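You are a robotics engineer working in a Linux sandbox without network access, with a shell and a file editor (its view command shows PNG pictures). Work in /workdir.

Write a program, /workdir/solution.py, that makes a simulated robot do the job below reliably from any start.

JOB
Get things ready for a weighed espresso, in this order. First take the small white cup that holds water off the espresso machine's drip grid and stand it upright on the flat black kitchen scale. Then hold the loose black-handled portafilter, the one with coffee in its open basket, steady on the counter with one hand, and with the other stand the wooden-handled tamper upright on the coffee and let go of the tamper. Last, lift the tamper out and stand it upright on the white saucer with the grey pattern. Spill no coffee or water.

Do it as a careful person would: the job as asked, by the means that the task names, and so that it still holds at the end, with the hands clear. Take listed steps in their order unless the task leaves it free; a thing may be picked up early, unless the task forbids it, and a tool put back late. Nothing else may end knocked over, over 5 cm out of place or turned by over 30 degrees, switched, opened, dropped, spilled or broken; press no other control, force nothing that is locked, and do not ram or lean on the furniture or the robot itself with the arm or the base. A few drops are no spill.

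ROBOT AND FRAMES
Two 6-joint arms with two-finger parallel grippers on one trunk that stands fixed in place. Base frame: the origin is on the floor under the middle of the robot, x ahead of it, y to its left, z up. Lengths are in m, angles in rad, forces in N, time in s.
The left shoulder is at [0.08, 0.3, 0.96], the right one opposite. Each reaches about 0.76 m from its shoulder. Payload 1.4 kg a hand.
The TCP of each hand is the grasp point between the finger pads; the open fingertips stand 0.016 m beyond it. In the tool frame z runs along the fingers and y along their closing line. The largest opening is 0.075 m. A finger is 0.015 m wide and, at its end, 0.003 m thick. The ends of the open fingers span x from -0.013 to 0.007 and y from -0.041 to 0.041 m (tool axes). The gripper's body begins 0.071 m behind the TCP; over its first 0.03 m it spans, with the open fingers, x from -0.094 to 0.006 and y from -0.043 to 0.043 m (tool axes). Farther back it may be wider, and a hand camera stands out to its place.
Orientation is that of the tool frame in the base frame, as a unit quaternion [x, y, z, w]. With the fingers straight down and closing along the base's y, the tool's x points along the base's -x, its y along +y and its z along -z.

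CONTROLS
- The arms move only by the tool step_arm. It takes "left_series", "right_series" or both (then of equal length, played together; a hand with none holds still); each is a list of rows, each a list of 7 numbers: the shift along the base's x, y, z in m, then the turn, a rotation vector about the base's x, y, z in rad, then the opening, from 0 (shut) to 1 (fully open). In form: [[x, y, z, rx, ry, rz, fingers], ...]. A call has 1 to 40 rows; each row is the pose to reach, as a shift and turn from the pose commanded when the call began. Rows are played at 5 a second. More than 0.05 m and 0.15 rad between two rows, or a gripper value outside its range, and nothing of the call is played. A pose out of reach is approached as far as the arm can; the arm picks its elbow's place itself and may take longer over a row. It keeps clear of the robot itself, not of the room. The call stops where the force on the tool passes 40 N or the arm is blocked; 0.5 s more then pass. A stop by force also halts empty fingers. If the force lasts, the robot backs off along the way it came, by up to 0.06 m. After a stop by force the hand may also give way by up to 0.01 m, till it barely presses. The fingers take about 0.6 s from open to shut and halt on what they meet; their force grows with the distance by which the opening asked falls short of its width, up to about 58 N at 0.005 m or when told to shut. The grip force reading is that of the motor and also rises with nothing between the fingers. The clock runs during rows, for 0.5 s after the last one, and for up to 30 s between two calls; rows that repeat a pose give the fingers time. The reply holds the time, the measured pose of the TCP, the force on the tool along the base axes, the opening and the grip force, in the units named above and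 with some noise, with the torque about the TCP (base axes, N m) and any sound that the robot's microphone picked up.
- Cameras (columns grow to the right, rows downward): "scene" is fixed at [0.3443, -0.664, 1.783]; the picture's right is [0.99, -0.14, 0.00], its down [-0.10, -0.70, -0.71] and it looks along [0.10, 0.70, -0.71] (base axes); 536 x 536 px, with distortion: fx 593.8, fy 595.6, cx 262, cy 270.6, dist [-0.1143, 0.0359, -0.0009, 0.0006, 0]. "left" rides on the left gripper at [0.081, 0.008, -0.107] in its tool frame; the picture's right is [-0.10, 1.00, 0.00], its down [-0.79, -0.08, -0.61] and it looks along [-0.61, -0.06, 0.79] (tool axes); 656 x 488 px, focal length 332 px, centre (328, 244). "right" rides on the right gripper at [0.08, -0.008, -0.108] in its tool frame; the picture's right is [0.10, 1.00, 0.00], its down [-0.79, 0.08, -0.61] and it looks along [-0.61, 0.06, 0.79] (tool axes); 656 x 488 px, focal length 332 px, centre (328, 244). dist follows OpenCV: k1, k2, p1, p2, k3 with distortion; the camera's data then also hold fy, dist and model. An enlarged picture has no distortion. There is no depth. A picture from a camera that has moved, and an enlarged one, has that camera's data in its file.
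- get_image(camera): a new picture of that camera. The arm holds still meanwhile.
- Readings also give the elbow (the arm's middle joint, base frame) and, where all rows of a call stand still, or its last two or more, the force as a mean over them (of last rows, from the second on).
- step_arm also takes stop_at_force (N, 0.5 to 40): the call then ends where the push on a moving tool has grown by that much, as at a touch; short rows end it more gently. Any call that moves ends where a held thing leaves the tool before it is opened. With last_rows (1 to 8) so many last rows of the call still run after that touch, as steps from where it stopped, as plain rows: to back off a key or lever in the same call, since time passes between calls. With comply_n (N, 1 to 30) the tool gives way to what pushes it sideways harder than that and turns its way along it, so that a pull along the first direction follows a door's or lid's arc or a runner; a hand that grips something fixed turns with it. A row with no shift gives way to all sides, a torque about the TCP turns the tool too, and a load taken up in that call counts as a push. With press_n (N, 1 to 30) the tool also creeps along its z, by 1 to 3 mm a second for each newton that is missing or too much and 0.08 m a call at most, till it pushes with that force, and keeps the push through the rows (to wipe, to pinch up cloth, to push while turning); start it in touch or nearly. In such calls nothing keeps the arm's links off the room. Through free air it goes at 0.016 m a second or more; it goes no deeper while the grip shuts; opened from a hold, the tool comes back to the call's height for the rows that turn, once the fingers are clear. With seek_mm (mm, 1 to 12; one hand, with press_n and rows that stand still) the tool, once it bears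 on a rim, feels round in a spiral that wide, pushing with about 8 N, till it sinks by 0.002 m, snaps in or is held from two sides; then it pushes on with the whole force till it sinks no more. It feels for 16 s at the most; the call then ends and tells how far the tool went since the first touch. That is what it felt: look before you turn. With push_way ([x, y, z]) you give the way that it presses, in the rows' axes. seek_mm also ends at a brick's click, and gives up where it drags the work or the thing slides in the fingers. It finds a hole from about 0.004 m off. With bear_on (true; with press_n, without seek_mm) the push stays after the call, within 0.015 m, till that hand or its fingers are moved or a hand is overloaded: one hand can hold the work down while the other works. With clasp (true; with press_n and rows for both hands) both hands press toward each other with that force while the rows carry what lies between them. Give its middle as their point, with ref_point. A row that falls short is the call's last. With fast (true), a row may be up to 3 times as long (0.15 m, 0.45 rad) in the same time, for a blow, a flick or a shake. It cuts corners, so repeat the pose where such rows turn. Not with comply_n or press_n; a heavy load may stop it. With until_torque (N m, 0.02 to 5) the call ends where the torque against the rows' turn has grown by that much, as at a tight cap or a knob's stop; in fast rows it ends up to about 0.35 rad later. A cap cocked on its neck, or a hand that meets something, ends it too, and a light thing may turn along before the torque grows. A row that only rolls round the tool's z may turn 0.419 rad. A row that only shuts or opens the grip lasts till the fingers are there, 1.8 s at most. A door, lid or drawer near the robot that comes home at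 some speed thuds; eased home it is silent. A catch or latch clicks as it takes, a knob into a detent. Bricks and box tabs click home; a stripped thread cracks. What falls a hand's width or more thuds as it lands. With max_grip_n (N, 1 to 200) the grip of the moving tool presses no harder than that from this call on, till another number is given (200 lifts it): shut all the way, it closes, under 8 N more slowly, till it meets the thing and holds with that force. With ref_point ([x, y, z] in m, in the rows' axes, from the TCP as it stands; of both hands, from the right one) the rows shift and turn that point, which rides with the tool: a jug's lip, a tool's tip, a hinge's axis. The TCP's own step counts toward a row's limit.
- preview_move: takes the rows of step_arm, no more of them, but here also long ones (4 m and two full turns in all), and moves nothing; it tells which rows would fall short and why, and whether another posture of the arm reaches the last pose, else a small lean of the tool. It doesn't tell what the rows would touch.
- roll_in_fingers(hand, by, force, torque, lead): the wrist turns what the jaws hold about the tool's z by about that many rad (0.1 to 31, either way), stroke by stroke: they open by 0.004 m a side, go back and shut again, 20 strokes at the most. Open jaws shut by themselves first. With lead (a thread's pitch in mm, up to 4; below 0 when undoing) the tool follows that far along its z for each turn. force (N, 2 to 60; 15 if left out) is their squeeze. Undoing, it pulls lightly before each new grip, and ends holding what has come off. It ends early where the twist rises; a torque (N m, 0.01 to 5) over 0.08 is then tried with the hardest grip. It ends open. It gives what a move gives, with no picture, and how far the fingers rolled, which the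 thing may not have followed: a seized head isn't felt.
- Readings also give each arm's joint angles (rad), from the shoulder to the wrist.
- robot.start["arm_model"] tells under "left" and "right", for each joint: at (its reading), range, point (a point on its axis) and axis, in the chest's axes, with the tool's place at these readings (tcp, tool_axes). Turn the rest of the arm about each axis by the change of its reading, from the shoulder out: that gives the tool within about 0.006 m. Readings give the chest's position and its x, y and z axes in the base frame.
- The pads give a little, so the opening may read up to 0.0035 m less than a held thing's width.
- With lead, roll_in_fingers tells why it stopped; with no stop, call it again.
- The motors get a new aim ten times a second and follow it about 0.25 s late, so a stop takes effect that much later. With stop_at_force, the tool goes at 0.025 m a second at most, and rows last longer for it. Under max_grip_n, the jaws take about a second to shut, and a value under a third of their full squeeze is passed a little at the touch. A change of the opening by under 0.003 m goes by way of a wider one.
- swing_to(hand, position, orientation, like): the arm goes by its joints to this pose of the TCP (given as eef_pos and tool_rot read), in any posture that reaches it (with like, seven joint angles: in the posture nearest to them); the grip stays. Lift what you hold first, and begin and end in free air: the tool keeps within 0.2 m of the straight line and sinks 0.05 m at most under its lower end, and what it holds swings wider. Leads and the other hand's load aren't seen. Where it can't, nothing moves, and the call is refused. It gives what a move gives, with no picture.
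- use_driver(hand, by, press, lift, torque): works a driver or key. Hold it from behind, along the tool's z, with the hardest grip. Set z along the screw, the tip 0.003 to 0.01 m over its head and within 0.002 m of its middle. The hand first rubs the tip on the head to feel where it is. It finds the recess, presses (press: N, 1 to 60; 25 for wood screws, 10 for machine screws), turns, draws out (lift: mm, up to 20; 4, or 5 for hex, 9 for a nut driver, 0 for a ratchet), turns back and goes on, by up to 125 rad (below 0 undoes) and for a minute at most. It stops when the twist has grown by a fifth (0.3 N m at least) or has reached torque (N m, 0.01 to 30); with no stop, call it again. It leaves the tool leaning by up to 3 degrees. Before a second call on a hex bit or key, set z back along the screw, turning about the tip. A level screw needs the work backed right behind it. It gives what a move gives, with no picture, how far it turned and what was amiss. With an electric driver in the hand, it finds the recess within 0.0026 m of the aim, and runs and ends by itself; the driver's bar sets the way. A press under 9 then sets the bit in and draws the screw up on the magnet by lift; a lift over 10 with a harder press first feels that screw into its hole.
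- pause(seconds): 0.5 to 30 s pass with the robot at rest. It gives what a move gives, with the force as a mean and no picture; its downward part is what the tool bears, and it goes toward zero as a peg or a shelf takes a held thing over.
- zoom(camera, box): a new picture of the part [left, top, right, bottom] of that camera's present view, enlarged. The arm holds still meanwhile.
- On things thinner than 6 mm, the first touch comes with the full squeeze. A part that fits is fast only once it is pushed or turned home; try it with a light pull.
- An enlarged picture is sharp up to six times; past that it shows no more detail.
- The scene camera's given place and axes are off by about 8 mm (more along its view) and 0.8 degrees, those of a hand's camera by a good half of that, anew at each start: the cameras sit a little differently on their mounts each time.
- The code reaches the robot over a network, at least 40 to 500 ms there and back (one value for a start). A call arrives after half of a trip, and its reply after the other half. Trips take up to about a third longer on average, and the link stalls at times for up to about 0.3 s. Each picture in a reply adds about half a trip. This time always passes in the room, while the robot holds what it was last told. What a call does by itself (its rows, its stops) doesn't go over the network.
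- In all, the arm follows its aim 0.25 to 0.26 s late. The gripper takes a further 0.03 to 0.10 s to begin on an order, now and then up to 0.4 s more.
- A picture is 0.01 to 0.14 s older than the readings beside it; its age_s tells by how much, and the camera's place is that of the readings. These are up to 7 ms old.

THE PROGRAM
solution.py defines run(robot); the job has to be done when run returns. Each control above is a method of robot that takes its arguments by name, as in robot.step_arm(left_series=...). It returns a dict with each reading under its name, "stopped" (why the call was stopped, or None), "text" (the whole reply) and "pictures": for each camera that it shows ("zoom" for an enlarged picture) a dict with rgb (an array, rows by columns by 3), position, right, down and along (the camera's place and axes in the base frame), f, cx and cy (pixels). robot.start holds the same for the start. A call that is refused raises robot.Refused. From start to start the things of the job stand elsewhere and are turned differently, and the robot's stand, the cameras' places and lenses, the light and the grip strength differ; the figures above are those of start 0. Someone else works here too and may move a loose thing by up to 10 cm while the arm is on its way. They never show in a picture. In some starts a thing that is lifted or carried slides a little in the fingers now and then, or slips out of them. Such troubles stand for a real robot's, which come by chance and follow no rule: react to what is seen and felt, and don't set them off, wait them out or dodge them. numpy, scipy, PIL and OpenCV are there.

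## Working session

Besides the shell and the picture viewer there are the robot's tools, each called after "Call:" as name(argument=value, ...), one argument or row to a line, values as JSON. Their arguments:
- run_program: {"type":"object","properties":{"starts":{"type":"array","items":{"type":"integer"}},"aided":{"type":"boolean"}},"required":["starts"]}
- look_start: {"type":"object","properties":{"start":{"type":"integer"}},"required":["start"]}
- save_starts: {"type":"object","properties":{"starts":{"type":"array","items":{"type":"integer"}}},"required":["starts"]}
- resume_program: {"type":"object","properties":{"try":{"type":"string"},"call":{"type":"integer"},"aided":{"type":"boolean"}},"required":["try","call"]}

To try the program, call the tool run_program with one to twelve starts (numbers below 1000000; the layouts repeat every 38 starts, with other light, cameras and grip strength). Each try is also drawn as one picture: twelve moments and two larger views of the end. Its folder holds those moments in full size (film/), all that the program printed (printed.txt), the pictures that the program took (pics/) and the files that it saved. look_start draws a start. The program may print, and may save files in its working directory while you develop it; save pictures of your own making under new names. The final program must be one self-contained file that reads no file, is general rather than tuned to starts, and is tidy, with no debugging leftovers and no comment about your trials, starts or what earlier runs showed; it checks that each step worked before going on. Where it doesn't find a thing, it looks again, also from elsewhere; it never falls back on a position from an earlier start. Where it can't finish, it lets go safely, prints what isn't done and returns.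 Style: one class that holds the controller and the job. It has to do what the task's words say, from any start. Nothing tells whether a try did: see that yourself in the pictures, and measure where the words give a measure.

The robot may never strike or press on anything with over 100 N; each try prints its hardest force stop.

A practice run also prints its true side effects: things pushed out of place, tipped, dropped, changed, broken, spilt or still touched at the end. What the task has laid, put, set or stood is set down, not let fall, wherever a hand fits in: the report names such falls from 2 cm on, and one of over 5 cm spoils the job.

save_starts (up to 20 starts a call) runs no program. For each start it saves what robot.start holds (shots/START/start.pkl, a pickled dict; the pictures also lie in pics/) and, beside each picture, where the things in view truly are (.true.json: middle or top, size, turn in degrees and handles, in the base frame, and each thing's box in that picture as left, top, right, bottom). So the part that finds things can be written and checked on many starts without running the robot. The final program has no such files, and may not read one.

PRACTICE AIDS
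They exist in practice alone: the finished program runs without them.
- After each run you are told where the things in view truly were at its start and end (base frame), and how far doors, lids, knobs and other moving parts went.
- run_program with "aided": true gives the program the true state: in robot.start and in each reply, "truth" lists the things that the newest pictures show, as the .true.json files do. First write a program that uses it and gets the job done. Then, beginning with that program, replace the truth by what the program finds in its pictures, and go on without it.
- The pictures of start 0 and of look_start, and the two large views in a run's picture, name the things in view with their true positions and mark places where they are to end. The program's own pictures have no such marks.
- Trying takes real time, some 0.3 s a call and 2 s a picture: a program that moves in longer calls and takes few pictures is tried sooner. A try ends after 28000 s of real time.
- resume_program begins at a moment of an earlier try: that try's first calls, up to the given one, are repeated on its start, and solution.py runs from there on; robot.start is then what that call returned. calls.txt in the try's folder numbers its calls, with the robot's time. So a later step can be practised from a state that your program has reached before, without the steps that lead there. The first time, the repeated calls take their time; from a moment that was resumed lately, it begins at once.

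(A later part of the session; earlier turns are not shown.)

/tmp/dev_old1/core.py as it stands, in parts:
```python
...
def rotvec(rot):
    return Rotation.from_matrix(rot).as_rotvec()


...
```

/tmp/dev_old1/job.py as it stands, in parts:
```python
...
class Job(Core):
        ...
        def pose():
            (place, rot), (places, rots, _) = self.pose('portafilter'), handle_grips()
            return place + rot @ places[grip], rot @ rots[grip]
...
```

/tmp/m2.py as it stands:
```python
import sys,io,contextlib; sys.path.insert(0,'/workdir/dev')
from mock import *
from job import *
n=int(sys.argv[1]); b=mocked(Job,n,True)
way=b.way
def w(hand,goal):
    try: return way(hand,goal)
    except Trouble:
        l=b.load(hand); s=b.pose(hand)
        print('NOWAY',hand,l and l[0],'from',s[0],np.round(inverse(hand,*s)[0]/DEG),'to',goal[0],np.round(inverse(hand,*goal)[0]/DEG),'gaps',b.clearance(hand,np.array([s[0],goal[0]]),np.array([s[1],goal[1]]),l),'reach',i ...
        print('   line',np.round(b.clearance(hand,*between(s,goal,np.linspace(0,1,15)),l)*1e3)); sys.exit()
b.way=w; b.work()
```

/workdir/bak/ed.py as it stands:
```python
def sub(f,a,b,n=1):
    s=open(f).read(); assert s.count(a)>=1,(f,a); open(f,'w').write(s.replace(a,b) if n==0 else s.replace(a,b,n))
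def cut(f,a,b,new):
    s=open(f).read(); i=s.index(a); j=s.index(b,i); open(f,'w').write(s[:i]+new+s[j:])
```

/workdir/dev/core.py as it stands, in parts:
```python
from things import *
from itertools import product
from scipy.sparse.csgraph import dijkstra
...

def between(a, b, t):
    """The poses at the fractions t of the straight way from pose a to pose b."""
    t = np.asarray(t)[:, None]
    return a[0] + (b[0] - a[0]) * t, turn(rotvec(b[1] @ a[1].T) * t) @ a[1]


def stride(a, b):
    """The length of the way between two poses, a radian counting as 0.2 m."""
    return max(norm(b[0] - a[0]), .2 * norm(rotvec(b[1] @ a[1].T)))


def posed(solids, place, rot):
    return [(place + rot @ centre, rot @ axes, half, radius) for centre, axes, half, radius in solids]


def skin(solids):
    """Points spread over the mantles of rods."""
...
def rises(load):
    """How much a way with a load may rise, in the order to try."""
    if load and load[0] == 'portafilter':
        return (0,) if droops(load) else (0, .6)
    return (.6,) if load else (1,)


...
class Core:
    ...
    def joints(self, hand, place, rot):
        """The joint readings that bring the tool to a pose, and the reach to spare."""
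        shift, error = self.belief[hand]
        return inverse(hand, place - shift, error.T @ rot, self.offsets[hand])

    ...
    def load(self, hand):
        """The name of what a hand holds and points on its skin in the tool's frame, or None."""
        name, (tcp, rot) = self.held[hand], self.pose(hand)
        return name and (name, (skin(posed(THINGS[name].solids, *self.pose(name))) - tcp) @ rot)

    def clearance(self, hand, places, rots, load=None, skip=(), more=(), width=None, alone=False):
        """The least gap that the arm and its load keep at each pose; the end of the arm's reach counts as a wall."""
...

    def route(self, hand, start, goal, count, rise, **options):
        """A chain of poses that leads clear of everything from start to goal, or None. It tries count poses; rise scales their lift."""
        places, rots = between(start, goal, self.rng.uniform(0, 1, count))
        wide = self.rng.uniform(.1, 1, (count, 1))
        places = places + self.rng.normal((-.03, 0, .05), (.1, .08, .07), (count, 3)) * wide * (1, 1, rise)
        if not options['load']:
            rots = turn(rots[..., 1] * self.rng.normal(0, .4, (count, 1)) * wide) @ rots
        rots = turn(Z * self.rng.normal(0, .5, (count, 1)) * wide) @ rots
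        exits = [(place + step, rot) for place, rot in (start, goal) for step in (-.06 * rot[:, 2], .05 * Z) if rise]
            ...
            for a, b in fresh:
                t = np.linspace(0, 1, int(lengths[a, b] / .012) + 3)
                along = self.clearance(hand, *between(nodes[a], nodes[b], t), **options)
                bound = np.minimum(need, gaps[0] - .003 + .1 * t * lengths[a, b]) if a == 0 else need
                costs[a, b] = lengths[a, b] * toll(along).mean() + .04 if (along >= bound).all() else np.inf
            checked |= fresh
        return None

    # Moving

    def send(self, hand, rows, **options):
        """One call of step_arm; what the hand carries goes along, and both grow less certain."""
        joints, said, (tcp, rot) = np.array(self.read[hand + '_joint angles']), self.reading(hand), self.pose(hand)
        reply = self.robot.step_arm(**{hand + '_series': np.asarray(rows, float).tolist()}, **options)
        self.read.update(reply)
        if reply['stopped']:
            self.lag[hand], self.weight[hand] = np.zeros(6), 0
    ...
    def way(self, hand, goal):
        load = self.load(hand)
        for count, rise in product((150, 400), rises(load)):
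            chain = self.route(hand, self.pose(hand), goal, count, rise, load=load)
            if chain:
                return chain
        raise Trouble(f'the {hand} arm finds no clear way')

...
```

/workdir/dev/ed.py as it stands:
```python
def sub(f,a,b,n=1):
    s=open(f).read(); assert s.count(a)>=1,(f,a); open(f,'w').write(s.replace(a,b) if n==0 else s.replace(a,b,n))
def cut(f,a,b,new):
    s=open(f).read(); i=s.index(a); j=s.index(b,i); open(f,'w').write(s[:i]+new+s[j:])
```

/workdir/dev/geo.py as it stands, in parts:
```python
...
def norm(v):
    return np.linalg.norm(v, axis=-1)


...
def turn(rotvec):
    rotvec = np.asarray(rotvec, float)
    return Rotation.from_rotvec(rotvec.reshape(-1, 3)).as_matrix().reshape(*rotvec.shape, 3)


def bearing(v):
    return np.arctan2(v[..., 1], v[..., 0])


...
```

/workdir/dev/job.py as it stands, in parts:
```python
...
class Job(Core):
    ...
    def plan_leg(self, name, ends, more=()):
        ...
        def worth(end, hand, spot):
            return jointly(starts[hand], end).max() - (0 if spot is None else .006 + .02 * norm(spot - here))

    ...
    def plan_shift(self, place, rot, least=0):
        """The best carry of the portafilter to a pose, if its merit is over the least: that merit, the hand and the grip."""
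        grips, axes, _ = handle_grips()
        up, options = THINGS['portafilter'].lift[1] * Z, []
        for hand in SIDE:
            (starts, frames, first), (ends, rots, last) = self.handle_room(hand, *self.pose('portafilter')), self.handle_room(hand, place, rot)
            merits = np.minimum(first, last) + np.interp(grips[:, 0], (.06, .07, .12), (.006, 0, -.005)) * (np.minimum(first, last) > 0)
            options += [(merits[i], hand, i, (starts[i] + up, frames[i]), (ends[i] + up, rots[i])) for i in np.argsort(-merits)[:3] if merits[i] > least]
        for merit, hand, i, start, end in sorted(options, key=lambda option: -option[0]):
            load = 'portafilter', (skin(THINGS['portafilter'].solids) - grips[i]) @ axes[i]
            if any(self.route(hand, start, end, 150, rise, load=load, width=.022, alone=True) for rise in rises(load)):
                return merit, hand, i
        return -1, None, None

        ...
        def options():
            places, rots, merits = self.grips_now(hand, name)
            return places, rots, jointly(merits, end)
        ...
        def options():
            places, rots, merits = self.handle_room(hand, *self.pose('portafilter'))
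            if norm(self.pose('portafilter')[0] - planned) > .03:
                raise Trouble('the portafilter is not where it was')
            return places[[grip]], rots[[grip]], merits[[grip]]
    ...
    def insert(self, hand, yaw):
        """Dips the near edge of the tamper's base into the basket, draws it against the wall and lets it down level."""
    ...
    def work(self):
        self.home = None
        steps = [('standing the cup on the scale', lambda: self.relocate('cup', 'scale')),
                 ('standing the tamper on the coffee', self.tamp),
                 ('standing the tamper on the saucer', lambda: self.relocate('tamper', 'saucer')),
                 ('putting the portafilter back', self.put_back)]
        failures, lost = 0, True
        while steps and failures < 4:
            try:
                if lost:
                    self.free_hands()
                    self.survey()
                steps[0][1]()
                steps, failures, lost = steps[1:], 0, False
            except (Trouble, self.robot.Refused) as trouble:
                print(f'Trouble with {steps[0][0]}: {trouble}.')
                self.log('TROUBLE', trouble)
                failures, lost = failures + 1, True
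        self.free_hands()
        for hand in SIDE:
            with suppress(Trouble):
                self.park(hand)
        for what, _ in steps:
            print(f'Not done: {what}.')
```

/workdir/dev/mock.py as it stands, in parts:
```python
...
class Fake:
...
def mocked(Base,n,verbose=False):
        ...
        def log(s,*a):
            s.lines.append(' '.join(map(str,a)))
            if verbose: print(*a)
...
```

```bash
cd /workdir/dev; cat see.py; cat truth.py; ls /workdir/shots | wc -l; ls /workdir/runs | tail -12
```

```text
from geo import *
from types import SimpleNamespace
import cv2

DARK, WOOD, WHITE = range(3)
BLURS = 7, 3, 1


def bar(tone, *knots):
    """Edge probes (place, axis, radius, tone) on both sides of a tube through knots (x, y, z, radius in mm)."""
    knots, rows = np.array(knots) / 1000, []
    for a, b in zip(knots, knots[1:]):
        count = int(np.clip(norm(b[:3] - a[:3]) / .006, 1, 12))
        for t in (np.arange(count) + .5) / count:
            at = a + (b - a) * t
            rows += [[*at[:3], *(way * unit(b[:3] - a[:3])), at[3], tone] for way in (1, -1)]
    return np.array(rows)


def hoop(tone, centre, radius, half=(0, 0), count=24):
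    """Edge probes round a level circle or rounded rectangle (mm)."""
    half = vec(*half, 0)
    far = heading(np.arange(count) * 2 * np.pi / count) * (half + radius) * 1.42
    core = np.clip(far, -half, half)
    out = unit(far - core)
    return np.c_[(centre + core + out * radius) / 1000, np.cross(Z, out), np.zeros(count), np.full(count, tone)]


def probe_edges(probes, eye):
    out = unit(np.cross(probes[:, 3:6], eye - probes[:, :3]))
    return probes[:, :3] + out * probes[:, 6:7], out


def turned(profile, creases=(), origin=(0, 0, 0), lean=(0, 0, 0)):
    """A turned body: its profile (radius and height in mm), the knots that show as creases, and its axis."""
    section = cv2.fillPoly(np.zeros((700, 320), np.uint8), [np.rint(np.array(profile) * 4 + (0, 300)).astype(np.int32)], 1)
    return SimpleNamespace(knots=np.array(profile) / 1000, creases=creases, section=section, origin=vec(*origin) / 1000, axes=turn(lean))


def inside(body, points):
    points = (points - body.origin) @ body.axes * 4000
    return body.section[np.clip(points[..., 2] + 300.5, 0, 699).astype(int), np.minimum(norm(points[..., :2]) + .5, 319).astype(int)]


def turned_edges(body, eye, step):
    """Points on the outline and the creases of a turned body, and their outward directions."""
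    eye, sides = (eye - body.origin) @ body.axes, np.diff(body.knots, axis=0)
    normals = unit(sides[:, ::-1] * (1, -1))

    def ring(radius, z, angle):
        return vec(radius * np.cos(angle + bearing(eye)), radius * np.sin(angle + bearing(eye)), z)

    points, outs = [], []
    for i, (knot, side, normal) in enumerate(zip(body.knots, sides, normals)):
        graze = (normal @ knot - normal[1] * eye[2]) / (normal[0] * norm(eye[:2]) + 1e-12)
        if abs(graze) < 1 and normal[0] > 0:
            count = round(norm(side) / step)
            along = knot + side * ((np.arange(count) + .5) / count)[:, None]
            for angle in np.arccos(graze), -np.arccos(graze):
                points.append(ring(*along.T, angle))
                outs.append(np.tile(ring(*normal, angle), (count, 1)))
        if i and knot[0]:
            angle = np.linspace(0, 2 * np.pi, int(2 * np.pi * knot[0] / step), endpoint=False)
            at, before, after = ring(*knot, angle), ring(*normals[i - 1], angle), ring(*normal, angle)
            to_eye = unit(eye - at)
            lit = (before * to_eye).sum(1), (after * to_eye).sum(1)
            keep = (lit[0] * lit[1] < 0) & (normals[i - 1] @ side < 0) | (np.minimum(*lit) > .15) & (i in body.creases)
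            points.append(at[keep])
            outs.append(unit(np.cross(ring(1, 0, angle + np.pi / 2), to_eye))[keep])
    return body.origin + np.concatenate(points) @ body.axes.T, np.concatenate(outs) @ body.axes.T


def outline(model, eye, step):
    """The edges of a thing that an eye sees, in the thing's frame."""
    parts = [probe_edges(model.lines, eye)] + [turned_edges(body, eye, step) for body in model.bodies]
    points, outs = map(np.concatenate, zip(*parts))
    rays = points[:, None] + unit(eye - points)[:, None] * np.r_[.002:.07:.0015, .07:.2:.004][:, None]
    seen = np.ones(len(points), bool)
    for body in model.bodies:
        seen &= ~(inside(body, rays + outs[:, None] * 5e-4).any(1) & inside(body, rays - outs[:, None] * 5e-4).any(1))
    return points[seen], outs[seen]


def project(view, points):
    d = (points - view.eye) @ view.axes.T
    xy = d[..., :2] / np.maximum(d[..., 2:], 1e-3)
    if view.dist.any():
        r2 = np.minimum((xy * xy).sum(-1, keepdims=True), 1.5)
        k1, k2, p1, p2, k3 = view.dist
        xy = xy * (1 + r2 * (k1 + r2 * (k2 + r2 * k3)) + 2 * (xy @ (p2, p1))[..., None]) + r2 * (p2, p1)
    return xy * view.focus + view.centre


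def sample(image, pixels):
    flat = pixels.reshape(-1, 2).astype(np.float32)
    rows = np.resize(flat, (len(flat) // 1024 + 1, 1024, 2))
    values = cv2.remap(image, rows, None, cv2.INTER_LINEAR, borderMode=cv2.BORDER_CONSTANT)
    return values.reshape(-1, *image.shape[2:])[:len(flat)].reshape(*pixels.shape[:-1], *image.shape[2:])


def make_view(picture):
    image = cv2.GaussianBlur(picture['rgb'].astype(np.float32), (0, 0), .7)
    log = np.log(image + 8)
    light, warm = log.mean(2), log[..., 0] - log[..., 2]
    free = np.pad(np.ones((light.shape[0] - 6, light.shape[1] - 6), np.float32), 3)
    return SimpleNamespace(eye=np.array(picture['position'], float), image=image, free=free, maps=[], rgb=picture['rgb'],
                           axes=np.array([picture[k] for k in ('right', 'down', 'along')], float),
                           focus=vec(picture['f'], picture.get('fy', picture['f'])),
                           centre=vec(picture['cx'], picture['cy']) - .5, dist=np.array(picture.get('dist', [0.] * 5)),
                           tones=[-light * .7, warm * 2, light * .7 - warm * 2])


def contrast(view, probes, places, gap):
    """How well the colours on both sides of a thing's edges agree with it, at each place (x, y, z, yaw)."""
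    rot = np.swapaxes(turn(places[:, 3:] * Z), 1, 2)
    points = places[:, None, :3] + probes[:, :3] @ rot
    out = unit(np.cross(probes[:, 3:6] @ rot, view.eye - points))
    radius = probes[:, 6:7]
    inner = project(view, points + out * np.where(radius > 0, np.maximum(radius - gap, 0), -gap))
    outer = project(view, points + out * (radius + gap))
    total = 0
    for tone, image in enumerate(view.tones):
        mine = probes[:, 7] == tone
        if mine.any():
            a, b = inner[:, mine], outer[:, mine]
            seen = sample(view.free, a) * sample(view.free, b) > .99
            total = total + (seen * np.clip((sample(image, a) - sample(image, b)) / .4, -1, 1)).sum(1)
    return total / len(probes)


def search(view, probes, centre, span, gap, rng, keep=3):
    """The likeliest few places (x, y, z, yaw) of a thing within span of centre."""
    grain = vec(gap, gap, gap, gap / norm(probes[:, :2]).max())
    count = int(np.clip(np.prod(np.maximum(span[:3] / gap * 2, 1)), 1500, 16000))
    places = centre + rng.uniform(-1, 1, (count, 4)) * span
    places[0] = centre
    for parents, children, scatter in (80, 50, 1.5), (30, 50, .8), (12, 60, .4), (keep, 0, 0):
        scores = np.concatenate([contrast(view, probes, part, gap) for part in np.array_split(places, len(places) // 2000 + 1)])
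        order = np.argsort(-scores)[:2500]
        places, scores, best = places[order], scores[order], []
        while len(places) and len(best) < parents:
            best.append((places[0], scores[0]))
            far = norm(places[:, :3] - places[0, :3]) > gap * (1.5 if children else 6)
            places, scores = places[far], scores[far]
        if not children:
            return best
        places = np.array([place for place, _ in best])[:, None] + rng.normal(0, scatter, (len(best), children, 4)) * grain * (np.arange(children) > 0)[:, None]
        places[:, children // 2:, 3] = centre[3] + rng.uniform(-1, 1, (len(best), children - children // 2)) * span[3]
        places = np.clip(places.reshape(-1, 4), centre - span, centre + span)


def edge_strength(slope):
    """One figure for a step in colour; a change of hue counts more than one of brightness."""
    return np.sqrt(slope.mean(-1) ** 2 + 4 * slope.var(-1))


def edge_maps(view):
    """For three widths of blur and eight directions: how clearly an edge runs near each pixel."""
    if not view.maps:
        image = cv2.GaussianBlur(view.image, (0, 0), .8)
        dx, dy = (cv2.Sobel(image, -1, *way) / (48 + .4 * image.mean(2, keepdims=True)) for way in ((1, 0), (0, 1)))
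        xx, yy, both = edge_strength(dx) ** 2, edge_strength(dy) ** 2, edge_strength(dx + dy) ** 2
        maps = [((c * c * xx + s * s * yy + c * s * (both - xx - yy)) / (xx + yy + 1e-9)) ** 4 * (1 - .04 / (xx + yy + .04))
                for c, s, _ in heading(np.arange(8) * np.pi / 8).astype(np.float32)]
        for blur in BLURS:
            disc = cv2.getStructuringElement(cv2.MORPH_ELLIPSE, (2 * blur + 1,) * 2)
            wide = [cv2.GaussianBlur(cv2.dilate(layer, disc), (0, 0), blur / 2) for layer in maps]
            view.maps.append(np.where(view.free > 0, [layer - .4 * cv2.blur(layer, (41, 41)) for layer in wide], np.float32(.25)))
    return view.maps


def linearise(view, points, outs, centre):
    """The pixels of edge points, their normals, their weights, and how a small shift and turn moves them along those."""
    pixels = project(view, points)
    across = unit(project(view, points + 1e-4 * outs) - pixels)
    ways = [*np.eye(3), *(np.cross(axis, points - centre) for axis in np.eye(3))]
    slopes = np.stack([((project(view, points + 1e-5 * way) - pixels) * across).sum(1) / 1e-5 for way in ways], 1)
    weights = (abs(across @ across.T) > .92).sum(1) ** -.5
    return pixels, across, weights / weights.sum(), slopes


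def align(view, points, outs, centre, cov, rng, keep=3):
    """The best few shifts and turns about a centre, as likely as cov tells, that lay edge points on the picture's edges."""
    some = rng.permutation(len(points))[:120]
    points = points[some]
    _, across, weights, slopes = linearise(view, points, outs[some], centre)
    kinds, stiffness = np.rint(bearing(across) * 8 / np.pi).astype(int) % 8, np.linalg.inv(cov)
    trials = rng.multivariate_normal(np.zeros(6), cov, 3000) * rng.uniform(.3, 1.6, (3000, 1))
    for maps, blur, parents in zip(edge_maps(view), BLURS, (40, 16, keep)):
        near = np.linalg.inv(stiffness + slopes.T * weights @ slopes * 6 / blur ** 2)
        for last in False, True:
            pixels = project(view, points + trials[:, None, :3] + np.cross(trials[:, None, 3:], points - centre))
            u, v = np.moveaxis(np.clip(pixels + .5, 0, np.array(maps.shape[:0:-1]) - 1).astype(int), -1, 0)
            order = np.argsort(.004 * (trials @ stiffness * trials).sum(1) - maps[kinds, v, u] @ weights)
            trials, best = trials[order[:600]], []
            while len(trials) and len(best) < parents:
                best.append(trials[0])
                trials = trials[((trials - trials[0]) @ slopes.T) ** 2 @ weights > max(blur, 2) ** 2 / 2]
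            trials = (np.array(best)[:, None] + rng.multivariate_normal(np.zeros(6), near, (len(best), 30)) * (np.arange(30) > 0)[:, None]).reshape(-1, 6)
    return best


def fit(view, edges, place, rot, spread):
    """Lays a model exactly on the edges near it. edges(place, rot) gives its points, their outward directions and the share in sight."""
    moved = np.zeros(6)
    for _ in range(3):
        points, outs, share = edges(place, rot)
        if len(points) < 15:
            return None
        pixels, across, weights, slopes = linearise(view, points, outs, place)
        line = pixels[:, None] + np.arange(-5, 6)[:, None] * across[:, None]
        colour = sum(sample(view.image, line + k * across[:, None, ::-1] * (1, -1)) for k in (-2.4, -1.2, 0, 1.2, 2.4)) / 5
        strength = edge_strength((colour[:, :-2] - colour[:, 2:]) / (12 + .1 * colour[:, 1:-1].mean(-1, keepdims=True)))
        peaks = (strength[:, 1:-1] >= strength[:, :-2]) & (strength[:, 1:-1] > strength[:, 2:])
        rows, at = np.arange(len(points)), (np.sqrt(strength[:, 1:-1]) * peaks * np.exp(-np.arange(-3, 4) ** 2 / 12)).argmax(1)
        a, b, c = (strength[rows, at + k] for k in range(3))
        offsets = at - 3 + np.clip(.5 * (a - c) / np.minimum(a - 2 * b + c, -1e-6), -.5, .5)
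        trust, step = peaks[rows, at] * b ** 2 / (b ** 2 + .06), np.zeros(6)
        slack = .7 + .00025 * view.focus[0] / norm(points - view.eye)
        for _ in range(5):
            weighed = slopes.T * trust / (slack ** 2 + (offsets - slopes @ step) ** 2) / 5
            step = np.linalg.solve(weighed @ slopes + np.diag(spread ** -2.), weighed @ offsets - moved / spread ** 2)
        moved, place, rot = moved + step, place + step[:3], turn(step[3:]) @ rot
    good = (trust > .3) & (abs(offsets - slopes @ step) < slack)
    return SimpleNamespace(place=place, rot=rot, quality=good @ weights, share=share,
                           cov=np.linalg.inv(weighed @ slopes + np.diag(vec(.1, .1, .1, 1, 1, 1) ** -2)),
                           dbg=(pixels + across * (slopes @ step)[:, None], good, offsets - slopes @ step, points, across))
import json,numpy as np
def layout(i):
    T={}
    for c in ['scene','left','right']:
        for t in json.load(open(f'/workdir/shots/{i}/pics/000_{c}.true.json'))['things']: T.setdefault(t['name'],t)
    return from_truth(T)
def from_truth(T):
    o=np.array(T['kitchen scale pan']['top'])-[.478,.28,.923]
    return dict(o=o,cup=o+[.7735,.2474,1.005],scale=o+[.46,.28,.923],tamper=np.r_[T['tamper']['centre'][:2],.905],saucer=np.r_[T['saucer']['centre'][:2],.905],
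      basket=np.r_[T['left portafilter']['top'][:2],.973],yaw=np.radians(T['left portafilter']['yaw']-90))
38
017_start14
018_start10
019_start10
020_start10
021_start10
022_start10
023_start10
024_start10
025_start38
025_start40
026_start15
027_start15
```

```bash
cd /workdir/dev; export OMP_NUM_THREADS=1; (timeout 280 python /tmp/m2.py 20 2>&1 | tail -12) & (timeout 280 python /tmp/m2.py 11 2>&1 | tail -12); wait
```

```text
bring [28.9822  5.    ] 0.0113
hold 0.024
hold 0.024 left 480
plan tamper right None 0.0135 pitch 50
take portafilter left (np.int64(0),) 0.0237
take portafilter left (np.int64(0),) 0.0237
miss [-0.  0. 60.]
miss [ 0. -0. 30.]
miss [-0. -0. -0.]
take tamper right (np.int64(2), np.int64(24)) 0.0167
NOWAY right None from [ 0.31 -0.3   1.13] [  0. -13.  82.  81.  90.   0.] to [0.4305 0.0153 1.0322] [ 48.  35.  50.  70. 122.  49.] gaps [0.0253 0.025 ] reach 0.025326846219977075 0.0633939680192568
   line [ 25.  31.  10.  -7. -17. -16.  -2.  -6. -23. -50. -63. -36.  -9.   7.  25.]
miss [-0.     -0.1346 30.    ]
miss [-0.     -0.1424  0.    ]
bring [53.3354  0.    ] 0.0246
plan tamper right None 0.0244 pitch 55
take tamper right (np.int64(7), np.int64(26)) 0.0292
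take tamper right (np.int64(7), np.int64(26)) 0.0292
miss [ 0.0662 -0.1091 59.9825]
miss [-0.  0. 30.]
miss [ 0. -0.  0.]
bring [91.8439  0.    ] 0.0249
NOWAY right tamper from [ 0.462  -0.002   1.0042] [ 33.  34.  58.  58.  71. -29.] to [ 0.503  -0.2257  1.0011] [11. 17. 85. 44. 95.  7.] gaps [0.033 0.014] reach 0.1000087813723881 0.1537819107256091
   line [ 33.  17.   1. -14. -26. -32. -22. -32. -31. -23.  -6.  11.  24.  15.  14.]
```

```bash
cd /workdir/dev; export OMP_NUM_THREADS=1; cat > /tmp/m3.py <<'E'
# collect every routing problem of a mock run
import sys,io,contextlib,copy; sys.path.insert(0,'/workdir/dev')
from mock import *
from job import *
for n in map(int,sys.argv[1:]):
    b=mocked(Job,n); way=b.way; cases=[]
    def w(hand,goal):
        st={k:copy.deepcopy(v) for k,v in b.__dict__.items() if k not in('robot','way')}; st['read']={k:v for k,v in st['read'].items() if k!='pictures'}
        try: r=way(hand,goal)
        except Trouble:
            cases.append((st,hand,goal,False)); raise SystemExit
        cases.append((st,hand,goal,True)); return r
    b.way=w
    try:
        with contextlib.redirect_stdout(io.StringIO()): b.work()
    except SystemExit: pass
    pickle.dump(cases,open(f'/tmp/cases{n}.pkl','wb')); print(n,len(cases),cases[-1][3],flush=True)
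E
(timeout 500 python /tmp/m3.py 20 17 33 0) & (timeout 500 python /tmp/m3.py 11 29 36 1); wait
cat > /tmp/t.py <<'E'
import sys,time,pickle; sys.path.insert(0,'/workdir/dev')
from job import *
np.set_printoptions(precision=3,suppress=True,linewidth=200)
for n in 20,11:
    st,hand,goal,ok=pickle.load(open(f'/tmp/cases{n}.pkl','rb'))[-1]
    b=Job.__new__(Job); b.__dict__.update(st)
    for k in THINGS: print(k,b.pose(k)[0],round(bearing(b.pose(k)[1][:,0])/DEG))
    for h in SIDE: print(h,b.pose(h)[0],b.pose(h)[1][:,2])
    print('goal',goal[0],goal[1][:,2])
    for m in 2,20,200,2000:
        t=time.time(); b.clearance(hand,*between(b.pose(hand),goal,np.linspace(0,1,m)),b.load(hand)); print(m,time.time()-t)
E
python /tmp/t.py
```

```text
20 10 False
11 19 False
29 10 True
17 10 False
33 4 False
machine [ 0.783 -0.03   0.905] 0
scale [0.46  0.18  0.905] 0
saucer [ 0.365 -0.24   0.905] 0
tamper [0.483 0.007 0.905] 0
portafilter [ 0.536 -0.11   0.973] -180
cup [0.478 0.18  0.923] -147
left [ 0.412 -0.11   0.93 ] [ 0.889  0.    -0.457]
right [ 0.31 -0.3   1.13] [ 0.5   -0.    -0.866]
goal [0.43  0.015 1.032] [ 0.635 -0.101 -0.766]
2 0.01912713050842285
20 0.024833202362060547
200 0.07524800300598145
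2000 0.6009883880615234
machine [ 0.783 -0.03   0.905] 0
scale [0.46  0.18  0.905] 0
saucer [ 0.557 -0.284  0.905] 0
tamper [ 0.462 -0.     0.938] 0
portafilter [ 0.481 -0.1    0.973] -180
cup [0.478 0.18  0.923] -147
left [0.31 0.3  1.13] [ 0.5    0.    -0.866]
right [ 0.462 -0.002  1.004] [ 0.223  0.524 -0.822]
goal [ 0.503 -0.226  1.001] [ 0.573  0.018 -0.819]
2 0.013303756713867188
20 0.021458864212036133
200 0.06340622901916504
2000 0.5327305793762207
```

```bash
cd /workdir/dev; export OMP_NUM_THREADS=1; cp core.py /tmp/core_old.py; python - <<'E'
from ed import *
cut('core.py','def between(a, b, t):','def posed(','''def between(a, b, t):
    """The poses at the fractions t of the straight way from pose a to pose b."""
    t = np.asarray(t)[:, None]
    return a[0] + (b[0] - a[0]) * t, turn(rotvec(b[1] @ np.swapaxes(a[1], -1, -2)) * t) @ a[1]


def stride(a, b):
    """The length of the way between two poses, a radian counting as 0.2 m."""
    return np.maximum(norm(b[0] - a[0]), .2 * np.arccos(np.clip(((a[1] * b[1]).sum((-1, -2)) - 1) / 2, -1, 1)))


def among(poses, which):
    return poses[0][which], poses[1][which]


''')
cut('core.py','    def route(self','    # Moving','''    def route(self, hand, start, goal, rise, **options):
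        """A chain of poses that leads clear of everything from start to goal, or None. rise scales how far it may go up or down.

        A net of poses grows from both ends till it holds a way that is short and roomy."""
        nodes, costs = tuple(map(np.array, zip(start, goal))), np.full((2, 2), np.inf)
        ends = self.clearance(hand, *nodes, **options)

        def link(a, b):
            lengths = stride(among(nodes, a), among(nodes, b))
            counts = (lengths / .012).astype(int) + 2
            edge, firsts = np.repeat(np.arange(len(a)), counts), np.cumsum(counts) - counts
            poses = between(among(nodes, a[edge]), among(nodes, b[edge]), (np.arange(len(edge)) - firsts[edge] + .5) / counts[edge])
            gaps = self.clearance(hand, *poses, **options)
            need = np.minimum(ends[0] + .1 * stride(start, poses), ends[1] + .1 * stride(goal, poses)).clip(max=.009) - .004
            toll = np.where(gaps < need, np.inf, 1 + 6 * np.clip(1 - gaps / .035, 0, 1) ** 2 + 20 * np.clip(1 - gaps / .015, 0, 1) ** 2)
            costs[a, b] = costs[b, a] = lengths * np.add.reduceat(toll, firsts) / counts + .02

        if ends[1] < -.006:
            return None
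        link(np.array([0]), np.array([1]))
        for rounds in range(16):
            total = dijkstra(costs, indices=(0, 1))
            if total[0, 1] < (1.5 + .7 * rounds) * stride(start, goal) + .05:
                break
            places, rots = between(start, goal, self.rng.uniform(0, 1, 80))
            wide = self.rng.uniform(.2, 1.4, (80, 1))
            places += self.rng.normal((-.03, 0, .05), (.1, .08, .07), (80, 3)) * wide * (1, 1, rise)
            rots = turn(Z * self.rng.normal(0, .5, (80, 1)) * wide) @ turn(rots[..., 1] * self.rng.normal(0, .4, (80, 1)) * wide * (not options['load'])) @ rots
            apart = stride(among((places, rots), np.s_[:, None]), nodes) + np.isinf(total[np.arange(80) % 2])
            fresh = between(among(nodes, apart.argmin(1)), (places, rots), np.minimum(self.rng.uniform(.03, .12, 80) / apart.min(1), 1))
            fresh = among(fresh, self.clearance(hand, *fresh, **options) > min(.008, *ends))
            apart = stride(among(fresh, np.s_[:, None]), nodes)
            near = np.concatenate([np.argsort(apart + np.isinf(side))[:, :2] for side in total], 1)
            pairs = np.unique([(len(costs) + a, b) for a, row in enumerate(near) for b in row], axis=0)
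            nodes, costs = tuple(map(np.concatenate, zip(nodes, fresh))), np.pad(costs, (0, len(near)), constant_values=np.inf)
            if len(pairs):
                link(*pairs.T)
        for shortened in False, True:
            total, before = dijkstra(costs, indices=1, return_predecessors=True)
            if np.isinf(total[0]):
                return None
            chain = [0]
            while chain[-1] != 1:
                chain.append(before[chain[-1]])
            if shortened or len(chain) == 2:
                return [among(nodes, i) for i in chain]
            link(*np.array(list(combinations(chain, 2))).T)

''')
sub('core.py','from itertools import product','from itertools import combinations, product')
cut('core.py','        for count, rise in product((150, 400), rises(load)):','            if chain:','''        for rise in rises(load):
            chain = self.route(hand, self.pose(hand), goal, rise, load=load)
''')
sub('job.py','self.route(hand, start, end, 150, rise,','self.route(hand, start, end, rise,')
E
cat > /tmp/t.py <<'E'
import sys,time,pickle; sys.path.insert(0,'/workdir/dev')
from job import *
np.set_printoptions(precision=3,suppress=True,linewidth=200)
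for n in map(int,sys.argv[1:]):
  for k,(st,hand,goal,ok) in enumerate(pickle.load(open(f'/tmp/cases{n}.pkl','rb'))):
    b=Job.__new__(Job); b.__dict__.update(st); t=time.time(); l=b.load(hand)
    try: c=b.way(hand,goal)
    except Trouble: print(n,k,hand,l and l[0],ok,'FAIL %.1fs'%(time.time()-t)); continue
    t=time.time()-t
    g=np.concatenate([b.clearance(hand,*between(a,e,np.linspace(0,1,int(stride(a,e)/.005)+2)),l) for a,e in zip(c,c[1:])])
    print(n,k,hand,l and l[0],ok,'%.1fs'%t,len(c),'len %.2f of %.2f'%(sum(stride(a,e) for a,e in zip(c,c[1:])),stride(c[0],c[-1])),'gaps %d %d min %d'%(g[0]*1e3,g[-1]*1e3,g.min()*1e3))
E
python /tmp/t.py 20 11 17 33 29
```

```text
20 0 left None True 0.1s 3 len 0.20 of 0.10 gaps 1 25 min 1
20 1 right None True 0.1s 3 len 0.30 of 0.20 gaps 2 25 min 2
20 2 left None True 0.0s 2 len 0.39 of 0.39 gaps 25 63 min 25
20 3 left cup True 0.2s 2 len 0.04 of 0.04 gaps 14 23 min 14
20 4 left None True 0.0s 2 len 0.08 of 0.08 gaps 23 70 min 23
20 5 left cup True 0.5s 3 len 0.25 of 0.23 gaps 22 22 min 22
20 6 left cup True 0.0s 2 len 0.05 of 0.05 gaps 42 22 min 22
20 7 left cup True 0.3s 3 len 0.09 of 0.08 gaps 19 22 min 19
20 8 left None True 0.5s 3 len 0.40 of 0.36 gaps 21 49 min 21
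20 9 right None False 0.6s 4 len 0.45 of 0.35 gaps 25 24 min 9
11 0 left None True 0.2s 3 len 0.20 of 0.10 gaps 2 25 min 2
11 1 right None True 0.1s 3 len 0.30 of 0.20 gaps 2 25 min 2
11 2 left None True 0.0s 2 len 0.39 of 0.39 gaps 25 63 min 25
11 3 left cup True 0.2s 2 len 0.04 of 0.04 gaps 14 23 min 14
11 4 left None True 0.0s 2 len 0.08 of 0.08 gaps 23 70 min 23
11 5 left cup True 0.6s 3 len 0.25 of 0.23 gaps 22 22 min 22
11 6 left cup True 0.0s 2 len 0.05 of 0.05 gaps 42 22 min 22
11 7 left cup True 0.5s 3 len 0.09 of 0.08 gaps 19 22 min 19
11 8 left None True 0.0s 2 len 0.23 of 0.23 gaps 21 25 min 21
11 9 right None True 0.0s 2 len 0.24 of 0.24 gaps 25 57 min 25
11 10 left None True 0.0s 2 len 0.24 of 0.24 gaps 25 63 min 25
11 11 left tamper True 0.0s 2 len 0.09 of 0.09 gaps 44 32 min 25
11 12 left tamper True 0.0s 2 len 0.08 of 0.08 gaps 40 22 min 22
11 13 left None True 0.0s 2 len 0.07 of 0.07 gaps 27 55 min 27
11 14 right None True 0.0s 2 len 0.27 of 0.27 gaps 26 25 min 24
11 15 left tamper True 0.6s 3 len 0.16 of 0.12 gaps 15 33 min 13
11 16 left None True 0.0s 2 len 0.32 of 0.32 gaps 28 25 min 25
11 17 right None True 0.0s 2 len 0.28 of 0.28 gaps 25 45 min 25
11 18 right tamper False 0.7s 4 len 0.36 of 0.23 gaps 33 13 min 13
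17 0 left None True 0.1s 3 len 0.20 of 0.10 gaps 2 25 min 2
17 1 right None True 0.1s 3 len 0.30 of 0.20 gaps 2 25 min 2
17 2 right None True 0.0s 2 len 0.37 of 0.37 gaps 25 61 min 25
17 3 right cup True 0.2s 2 len 0.06 of 0.06 gaps 15 22 min 15
17 4 right None True 0.0s 2 len 0.08 of 0.08 gaps 23 71 min 23
17 5 right cup True 0.5s 3 len 0.25 of 0.23 gaps 22 23 min 22
17 6 right cup True 0.0s 2 len 0.05 of 0.05 gaps 37 23 min 23
17 7 right cup True 0.0s 2 len 0.08 of 0.08 gaps 21 23 min 21
17 8 right None True 0.3s 3 len 0.49 of 0.38 gaps 20 18 min 18
17 9 right portafilter False 11.0s 4 len 0.69 of 0.60 gaps 19 22 min 17
33 0 left None True 0.0s 2 len 0.25 of 0.25 gaps 16 25 min 16
33 1 right None True 0.0s 2 len 0.25 of 0.25 gaps 34 25 min 25
33 2 left None True 0.0s 2 len 0.43 of 0.43 gaps 25 18 min 18
33 3 left cup False 1.9s 3 len 0.57 of 0.51 gaps 14 14 min 6
29 0 left None True 0.2s 3 len 0.20 of 0.10 gaps 2 25 min 2
29 1 right None True 0.1s 3 len 0.30 of 0.20 gaps 1 25 min 1
29 2 right None True 0.5s 3 len 0.48 of 0.43 gaps 25 13 min 13
29 3 right cup True 1.6s 3 len 0.56 of 0.43 gaps 14 17 min 8
29 4 right cup True 1.0s 4 len 0.27 of 0.23 gaps 38 17 min 16
29 5 right cup True 0.0s 2 len 0.07 of 0.07 gaps 31 17 min 17
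29 6 right None True 0.5s 3 len 0.21 of 0.20 gaps 13 68 min 13
29 7 right cup True 1.1s 3 len 0.17 of 0.14 gaps 30 24 min 24
29 8 right cup True 0.0s 2 len 0.08 of 0.08 gaps 23 24 min 23
29 9 right None True 0.0s 2 len 0.32 of 0.32 gaps 12 25 min 12
```

```bash
cd /workdir/dev; export OMP_NUM_THREADS=1; python - <<'E'
from ed import *
sub('job.py',"(0 if spot is None else .006 + .02 * norm(spot - here))","(0 if spot is None else .006 + .02 * norm(spot - here) + .05 * (spot[2] - COUNTER))")
E
cat > /tmp/m1.py <<'E'
import sys,io,contextlib; sys.path.insert(0,'/tmp/snap')
from mock import *
from job import *
for n in map(int,sys.argv[1:]):
    b=mocked(Job,n); t=time.time(); o=io.StringIO(); way=b.way
    def w(hand,goal):
        c=way(hand,goal); l=b.load(hand)
        P=[between(a,e,np.linspace(0,1,int(stride(a,e)/.006)+2)) for a,e in zip(c,c[1:])]; P=tuple(map(np.concatenate,zip(*P)))
        g=b.clearance(hand,*P,l); r=b.joints(hand,*P)[1]; phys=g[g<r-1e-6]
        if len(phys) and phys.min()<.012: b.log('tight',hand[0],l and l[0],'%d/%d/%d'%(g[0]*1e3,phys.min()*1e3,g[-1]*1e3))
        return c
    b.way=w
    with contextlib.redirect_stdout(o): b.work()
    print(n,'FAIL' if 'Not done' in o.getvalue() else 'OK','%.0fs'%(time.time()-t),b.robot.n,'calls',b.robot.rows,'rows'); print('    '+' | '.join(l for l in b.lines if not l.startswith(('miss','bring','take'))).replace('portafilter','pf').replace('pitch ','p').replace('plan ','').replace(' None','')[:700],flush=True)
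E
mkdir -p /tmp/snap; cp *.py /tmp/snap/
(python /tmp/m1.py $(seq 0 2 37) > /tmp/a0.txt 2>&1 &) ; (python /tmp/m1.py $(seq 1 2 37) > /tmp/a1.txt 2>&1 &) ; sleep 570; cat /tmp/a0.txt /tmp/a1.txt | grep -c calls
```

```text
16
```

```bash
cd /workdir/runs; tail -n 2 025_start*/log.txt; ls -la --time-style=full-iso 025_start38 025_start40 | cut -c30-; for d in 025_start38 025_start40; do grep -c get_image $d/calls.txt; grep -c step_arm $d/calls.txt; tail -n 1 $d/calls.txt | cut -c1-100; done; du -sh /workdir/runs; df -h /workdir | tail -1
```

```text
==> 025_start38/log.txt <==
   #223 t589.0 l n27 d [-223.5  299.1  157.2] p [0.3011, 0.2864, 1.1537] F [-0.4, -0.4, -3.2] w 0.075 0.1   
real 1417 s, calls 223

==> 025_start40/log.txt <==
   #155 t378.1 l n28 d [-110.3  427.8  128.9] p [0.3113, 0.3105, 1.1356] F [-1.5, -0.7, -4.8] w 0.0751 0.0   
real 912 s, calls 155


  4096 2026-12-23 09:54:31.815555311 +0000 .
  4096 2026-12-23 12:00:45.947555311 +0000 ..
  4629 1970-01-01 00:00:00.000000000 +0000 calls.txt
343384 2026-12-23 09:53:24.999555311 +0000 ck.pkl
  4096 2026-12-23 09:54:31.711555311 +0000 film
207082 1970-01-01 00:00:00.000000000 +0000 film.png
 12288 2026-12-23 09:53:22.911555311 +0000 fits
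 51932 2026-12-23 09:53:40.363555311 +0000 log.txt
231872 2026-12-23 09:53:39.483555311 +0000 moves.pkl
 12288 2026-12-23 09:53:21.186151835 +0000 pics
   223 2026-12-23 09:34:04.004083568 +0000 printed.txt
470919 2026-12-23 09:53:40.363555311 +0000 rec.pkl
   226 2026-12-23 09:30:02.505763474 +0000 solution.py



  4096 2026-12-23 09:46:52.987555311 +0000 .
  4096 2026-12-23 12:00:45.947555311 +0000 ..
  3175 1970-01-01 00:00:00.000000000 +0000 calls.txt
601574 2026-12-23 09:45:56.311555311 +0000 ck.pkl
  4096 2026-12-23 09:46:52.895555311 +0000 film
161385 1970-01-01 00:00:00.000000000 +0000 film.png
  4096 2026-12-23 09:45:54.771555311 +0000 fits
 39246 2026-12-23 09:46:07.423555311 +0000 log.txt
155705 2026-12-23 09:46:06.287555311 +0000 moves.pkl
  4096 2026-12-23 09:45:53.920951973 +0000 pics
   180 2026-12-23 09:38:37.023555311 +0000 printed.txt
449650 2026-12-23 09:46:07.423555311 +0000 rec.pkl
   226 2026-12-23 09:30:54.204763434 +0000 solution.py
93
130
223 589.0 s step_arm
68
87
155 378.1 s step_arm
1.3G	/workdir/runs
/dev/vda        252G  3.1G   79G   4% /
```

```bash
sleep 540; cat /tmp/a0.txt /tmp/a1.txt
```

```text
0 OK 41s 100 calls 958 rows
    cup left [0.393 0.45  0.905] 0.0170 p7 | tight l cup 15/5/28 | cup left 0.0191 p37 | hold -1.000 | turn right grip 76 to [0.52  0.    0.973] -65 shift 0.011 hold 0.017 1 | tight r pf -2/-2/22 | hold 0.017 right 168 | tamper left 0.0171 p45 | tamper left 0.0242 p42 | back 0 (np.float64(0.008109199172052465), 'right', np.int64(76)) | tight r pf 17/-1/-1 | tight r pf 15/-1/-1
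2 OK 31s 72 calls 652 rows
    cup left [0.393 0.55  0.905] 0.0176 p5 | cup left 0.0191 p37 | hold 0.020 | hold 0.020 right 148 | tamper left 0.0201 p50 | tamper left 0.0239 p42
4 OK 32s 70 calls 664 rows
    cup left [0.393 0.35  0.905] 0.0178 p7 | cup left 0.0191 p40 | hold 0.023 | hold 0.023 right 260 | tamper left 0.0234 p40 | tamper left 0.0234 p27 | tight l tamper 9/6/6
6 OK 96s 112 calls 967 rows
    cup left [0.393 0.    0.905] 0.0178 p5 | cup left 0.0191 p37 | hold 0.006 | turn right grip 68 to [ 0.38  -0.04   0.973] -65 shift 0.019 hold 0.022 7 | hold 0.022 right 165 | tamper left 0.0218 p37 | tamper left [ 0.498 -0.05   0.905] 0.0246 p47 | tamper right 0.0250 p52 | back 0 (np.float64(0.019150233144753635), 'right', np.int64(68))
8 OK 124s 112 calls 969 rows
    cup left [0.393 0.35  0.905] 0.0178 p7 | cup left 0.0191 p40 | hold -0.002 | turn right grip 155 to [ 0.45  -0.12   0.973] -65 shift 0.019 hold 0.018 8 | hold 0.018 right 273 | tamper left 0.0180 p40 | tamper left [ 0.358 -0.05   0.905] 0.0240 p37 | tamper right 0.0250 p52 | tight r tamper 10/10/13 | back 0 (np.float64(0.01880938178252022), 'right', np.int64(155))
10 OK 44s 68 calls 628 rows
    cup left [0.393 0.45  0.905] 0.0170 p7 | cup left 0.0191 p37 | hold 0.024 | hold 0.024 right 480 | tamper left 0.0236 p42 | tamper left 0.0241 p32
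12 OK 83s 112 calls 1058 rows
    cup right [0.393 0.15  0.905] 0.0075 p0 | cup right 0.0189 p40 | hold -0.237 | turn right grip 165 to [ 0.38  -0.2    0.973] -89 shift 0.022 hold 0.024 2 | hold 0.022 right 361 | tamper left 0.0217 p35 | tamper left [0.393 0.15  0.905] 0.0243 p37 | tamper right 0.0250 p52 | back 0 (np.float64(0.021624921062514547), 'right', np.int64(165))
14 OK 111s 110 calls 1028 rows
    cup left [0.393 0.45  0.905] 0.0170 p7 | cup left 0.0191 p37 | hold -0.003 | turn right grip 153 to [ 0.415 -0.08   0.973] 65 shift 0.015 hold 0.019 2 | hold 0.018 left 231 | tamper right [ 0.568 -0.05   0.905] 0.0191 p50 | tamper right 0.0191 p50 | tamper right 0.0247 p52 | back 0 (np.float64(0.015159010172422481), 'right', np.int64(153))
16 OK 42s 70 calls 634 rows
    cup left [0.393 0.1   0.905] 0.0170 p7 | cup left 0.0191 p37 | hold 0.023 | hold 0.023 right 478 | tamper left 0.0235 p35 | tamper left 0.0245 p37 | tight l tamper 13/-3/-3 | tight l 6/6/25
18 OK 61s 98 calls 956 rows
    cup left [0.393 0.45  0.905] 0.0170 p7 | cup left 0.0191 p37 | hold -1.000 | turn right grip 76 to [ 0.52  -0.04   0.973] -65 shift 0.011 hold 0.018 1 | tight r pf 0/0/22 | hold 0.018 right 273 | tamper left 0.0179 p37 | tamper left 0.0235 p29 | back 0 (np.float64(0.011172988411537606), 'right', np.int64(76)) | tight r pf 17/0/0 | tight r pf 12/0/0
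20 OK 43s 72 calls 669 rows
    cup left [0.393 0.    0.905] 0.0178 p5 | cup left 0.0191 p37 | hold 0.024 | hold 0.024 left 480 | tamper right 0.0135 p50 | tight r 25/11/24 | tamper right 0.0247 p52 | tight r tamper 11/11/13
22 OK 76s 109 calls 949 rows
    cup left [0.393 0.35  0.905] 0.0178 p7 | cup left 0.0191 p40 | hold 0.004 | turn right grip 68 to [ 0.45  -0.08   0.973] -65 shift 0.019 hold 0.022 2 | hold 0.022 right 165 | tamper left 0.0225 p45 | tamper left [ 0.358 -0.15   0.905] 0.0245 p45 | tamper right 0.0250 p52 | back 0 (np.float64(0.01915023314475358), 'right', np.int64(68))
24 OK 38s 69 calls 630 rows
    cup left [0.393 0.55  0.905] 0.0176 p5 | cup left 0.0191 p37 | hold 0.025 | hold 0.025 right 480 | tamper left 0.0247 p52 | tamper left 0.0244 p42
26 OK 29s 69 calls 634 rows
    cup left [0.393 0.45  0.905] 0.0170 p7 | tight l cup 15/5/28 | cup left 0.0191 p37 | hold 0.024 | hold 0.024 right 478 | tamper left 0.0234 p35 | tamper left 0.0224 p25
28 OK 44s 86 calls 761 rows
    cup left [0.393 0.05  0.905] 0.0170 p5 | cup left 0.0191 p37 | hold 0.025 | hold 0.025 right 480 | tamper left 0.0245 p37 | tamper left [0.463 0.05  0.905] 0.0246 p40 | tamper right 0.0250 p52
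30 OK 40s 98 calls 896 rows
    cup left [0.393 0.    0.905] 0.0178 p5 | cup left 0.0191 p37 | hold -0.002 | turn right grip 153 to [ 0.52  -0.04   0.973] -65 shift 0.015 hold 0.017 2 | tight r pf 5/5/22 | hold 0.017 right 273 | tamper left 0.0168 p37 | tamper left 0.0178 p25 | back 0 (np.float64(0.015159010172423064), 'right', np.int64(153)) | tight r pf 20/5/5
32 OK 25s 69 calls 647 rows
    cup left [0.393 0.55  0.905] 0.0176 p5 | cup left 0.0191 p37 | hold 0.023 | hold 0.023 right 478 | tamper left 0.0168 p35 | tight l tamper 11/11/22 | tamper left 0.0242 p45
34 OK 49s 85 calls 775 rows
    cup left [0.393 0.35  0.905] 0.0178 p7 | cup left 0.0191 p40 | hold 0.024 | hold 0.024 right 480 | tamper left 0.0236 p35 | tamper left [0.463 0.    0.905] 0.0244 p40 | tamper right 0.0244 p55 | tight r tamper 11/11/13
1 OK 42s 72 calls 678 rows
    cup right [0.393 0.15  0.905] 0.0075 p0 | cup right 0.0189 p40 | hold 0.008 | hold 0.008 left 194 | tamper right 0.0078 p52 | tight r -7/-7/15 | tamper right 0.0246 p55
3 OK 30s 69 calls 624 rows
    cup left [0.393 0.55  0.905] 0.0176 p5 | cup left 0.0191 p37 | hold 0.025 | hold 0.025 right 480 | tamper left 0.0247 p52 | tamper left 0.0244 p42
5 OK 52s 85 calls 794 rows
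    cup left [0.393 0.35  0.905] 0.0178 p7 | cup left 0.0191 p40 | hold 0.024 | hold 0.024 right 480 | tamper left 0.0238 p35 | tamper left [0.498 0.    0.905] 0.0244 p35 | tamper right 0.0244 p52
7 OK 40s 70 calls 630 rows
    cup left [0.393 0.55  0.905] 0.0176 p5 | cup left 0.0191 p37 | hold 0.021 | hold 0.021 right 128 | tamper left 0.0198 p47 | tamper left 0.0201 p25 | tight l tamper 8/8/13
9 OK 44s 70 calls 633 rows
    cup left [0.393 0.55  0.905] 0.0176 p5 | cup left 0.0191 p37 | hold 0.021 | hold 0.021 right 128 | tamper left 0.0207 p50 | tamper left 0.0199 p25
11 OK 72s 85 calls 774 rows
    cup left [0.393 0.35  0.905] 0.0178 p7 | cup left 0.0191 p40 | hold 0.025 | hold 0.025 right 480 | tamper left 0.0246 p40 | tamper left [0.463 0.    0.905] 0.0244 p40 | tamper right 0.0244 p55
13 OK 49s 70 calls 630 rows
    cup left [0.393 0.55  0.905] 0.0176 p5 | cup left 0.0191 p37 | hold 0.025 | hold 0.025 right 480 | tamper left 0.0247 p52 | tamper left 0.0244 p42
15 OK 67s 95 calls 906 rows
    cup left [0.393 0.45  0.905] 0.0170 p7 | cup left 0.0191 p37 | hold 0.007 | turn right grip 131 to [ 0.45  -0.04   0.973] 65 shift 0.019 hold 0.022 1 | hold 0.023 left 121 | tamper right 0.0226 p47 | tamper right 0.0244 p50 | tight r tamper 9/9/13 | back 0 (np.float64(0.018607236057376565), 'right', np.int64(131)) | tight r 26/11/20
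17 OK 192s 107 calls 1067 rows
    cup right [ 0.393 -0.15   0.905] 0.0170 p7 | cup right 0.0191 p37 | hold -1.000 | turn right grip 49 to [ 0.38  -0.16   0.973] 65 shift 0.018 hold 0.025 1 | tight r pf 9/6/22 | hold 0.025 left 145 | tamper right 0.0250 p52 | tamper right 0.0241 p25 | back 0 (np.float64(0.017764130372150203), 'right', np.int64(49))
19 OK 67s 95 calls 849 rows
    cup left [0.393 0.55  0.905] 0.0176 p5 | cup left 0.0191 p37 | hold -1.000 | turn left grip 129 to [0.485 0.12  0.973] -65 shift 0.009 hold 0.019 2 | tight l pf 5/5/22 | hold 0.020 right 168 | tamper left 0.0197 p52 | tamper left 0.0242 p52 | back 1 (np.float64(0.01860723605737651), 'left', np.int64(131))
21 OK 75s 110 calls 936 rows
    cup left [0.393 0.35  0.905] 0.0178 p7 | cup left 0.0191 p40 | hold 0.001 | turn right grip 142 to [ 0.52  -0.08   0.973] -150 shift 0.024 hold 0.022 2 | hold 0.022 right 476 | tamper left 0.0222 p35 | tamper left [0.428 0.    0.905] 0.0238 p32 | tamper right 0.0250 p52 | back 0 (np.float64(0.02419940950240015), 'right', np.int64(142))
23 OK 69s 100 calls 918 rows
    cup left [0.393 0.2   0.905] 0.0176 p5 | cup left 0.0191 p37 | hold -0.004 | turn right grip 76 to [0.485 0.    0.973] -65 shift 0.011 hold 0.019 1 | hold 0.020 right 168 | tamper left 0.0197 p50 | tamper left 0.0241 p40 | back 0 (np.float64(0.011172988411537446), 'right', np.int64(76))
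25 OK 33s 70 calls 631 rows
    cup left [0.393 0.2   0.905] 0.0176 p5 | tight l cup 15/10/22 | cup left 0.0191 p37 | hold 0.025 | hold 0.025 right 480 | tamper left 0.0247 p52 | tamper left 0.0247 p52
27 OK 82s 113 calls 1018 rows
    cup left [0.393 0.45  0.905] 0.0170 p7 | tight l cup 15/10/28 | cup left 0.0191 p37 | hold -0.000 | turn right grip 67 to [0.415 0.    0.973] -65 shift 0.018 hold 0.022 8 | hold 0.023 right 165 | tamper left 0.0225 p52 | tamper left [0.428 0.1   0.905] 0.0244 p52 | tamper right 0.0246 p55 | back 0 (np.float64(0.017764130372150175), 'right', np.int64(67))
29 FAIL 73s 31 calls 299 rows
    cup right [0.393 0.15  0.905] 0.0075 p0 | cup right 0.0189 p40 | hold -0.117 | TROUBLE there is no place for the pf where both hands have room | hold -0.117 | TROUBLE there is no place for the pf where both hands have room | hold -0.117 | TROUBLE there is no place for the pf where both hands have room | hold -0.117 | TROUBLE there is no place for the pf where both hands have room
31 OK 30s 69 calls 620 rows
    cup left [0.393 0.55  0.905] 0.0176 p5 | cup left 0.0191 p37 | hold 0.025 | hold 0.025 right 480 | tamper left 0.0247 p52 | tamper left 0.0246 p47
33 OK 73s 114 calls 1157 rows
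    cup left [ 0.443 -0.15   0.905] -0.0040 p-7 | tight l cup 14/9/14 | cup left 0.0191 p37 | hold -1.000 | turn right grip 129 to [ 0.485 -0.08   0.973] 65 shift 0.009 hold 0.013 1 | hold 0.013 left 121 | tamper left [0.408 0.    0.905] 0.0223 p52 | tamper right 0.0223 p42 | tamper right 0.0242 p52 | back 0 (np.float64(0.009212809228361114), 'right', np.int64(129))
35 OK 28s 69 calls 629 rows
    cup left [0.393 0.45  0.905] 0.0170 p7 | cup left 0.0191 p37 | hold 0.025 | hold 0.025 right 260 | tamper left 0.0246 p47 | tamper left 0.0225 p25
```

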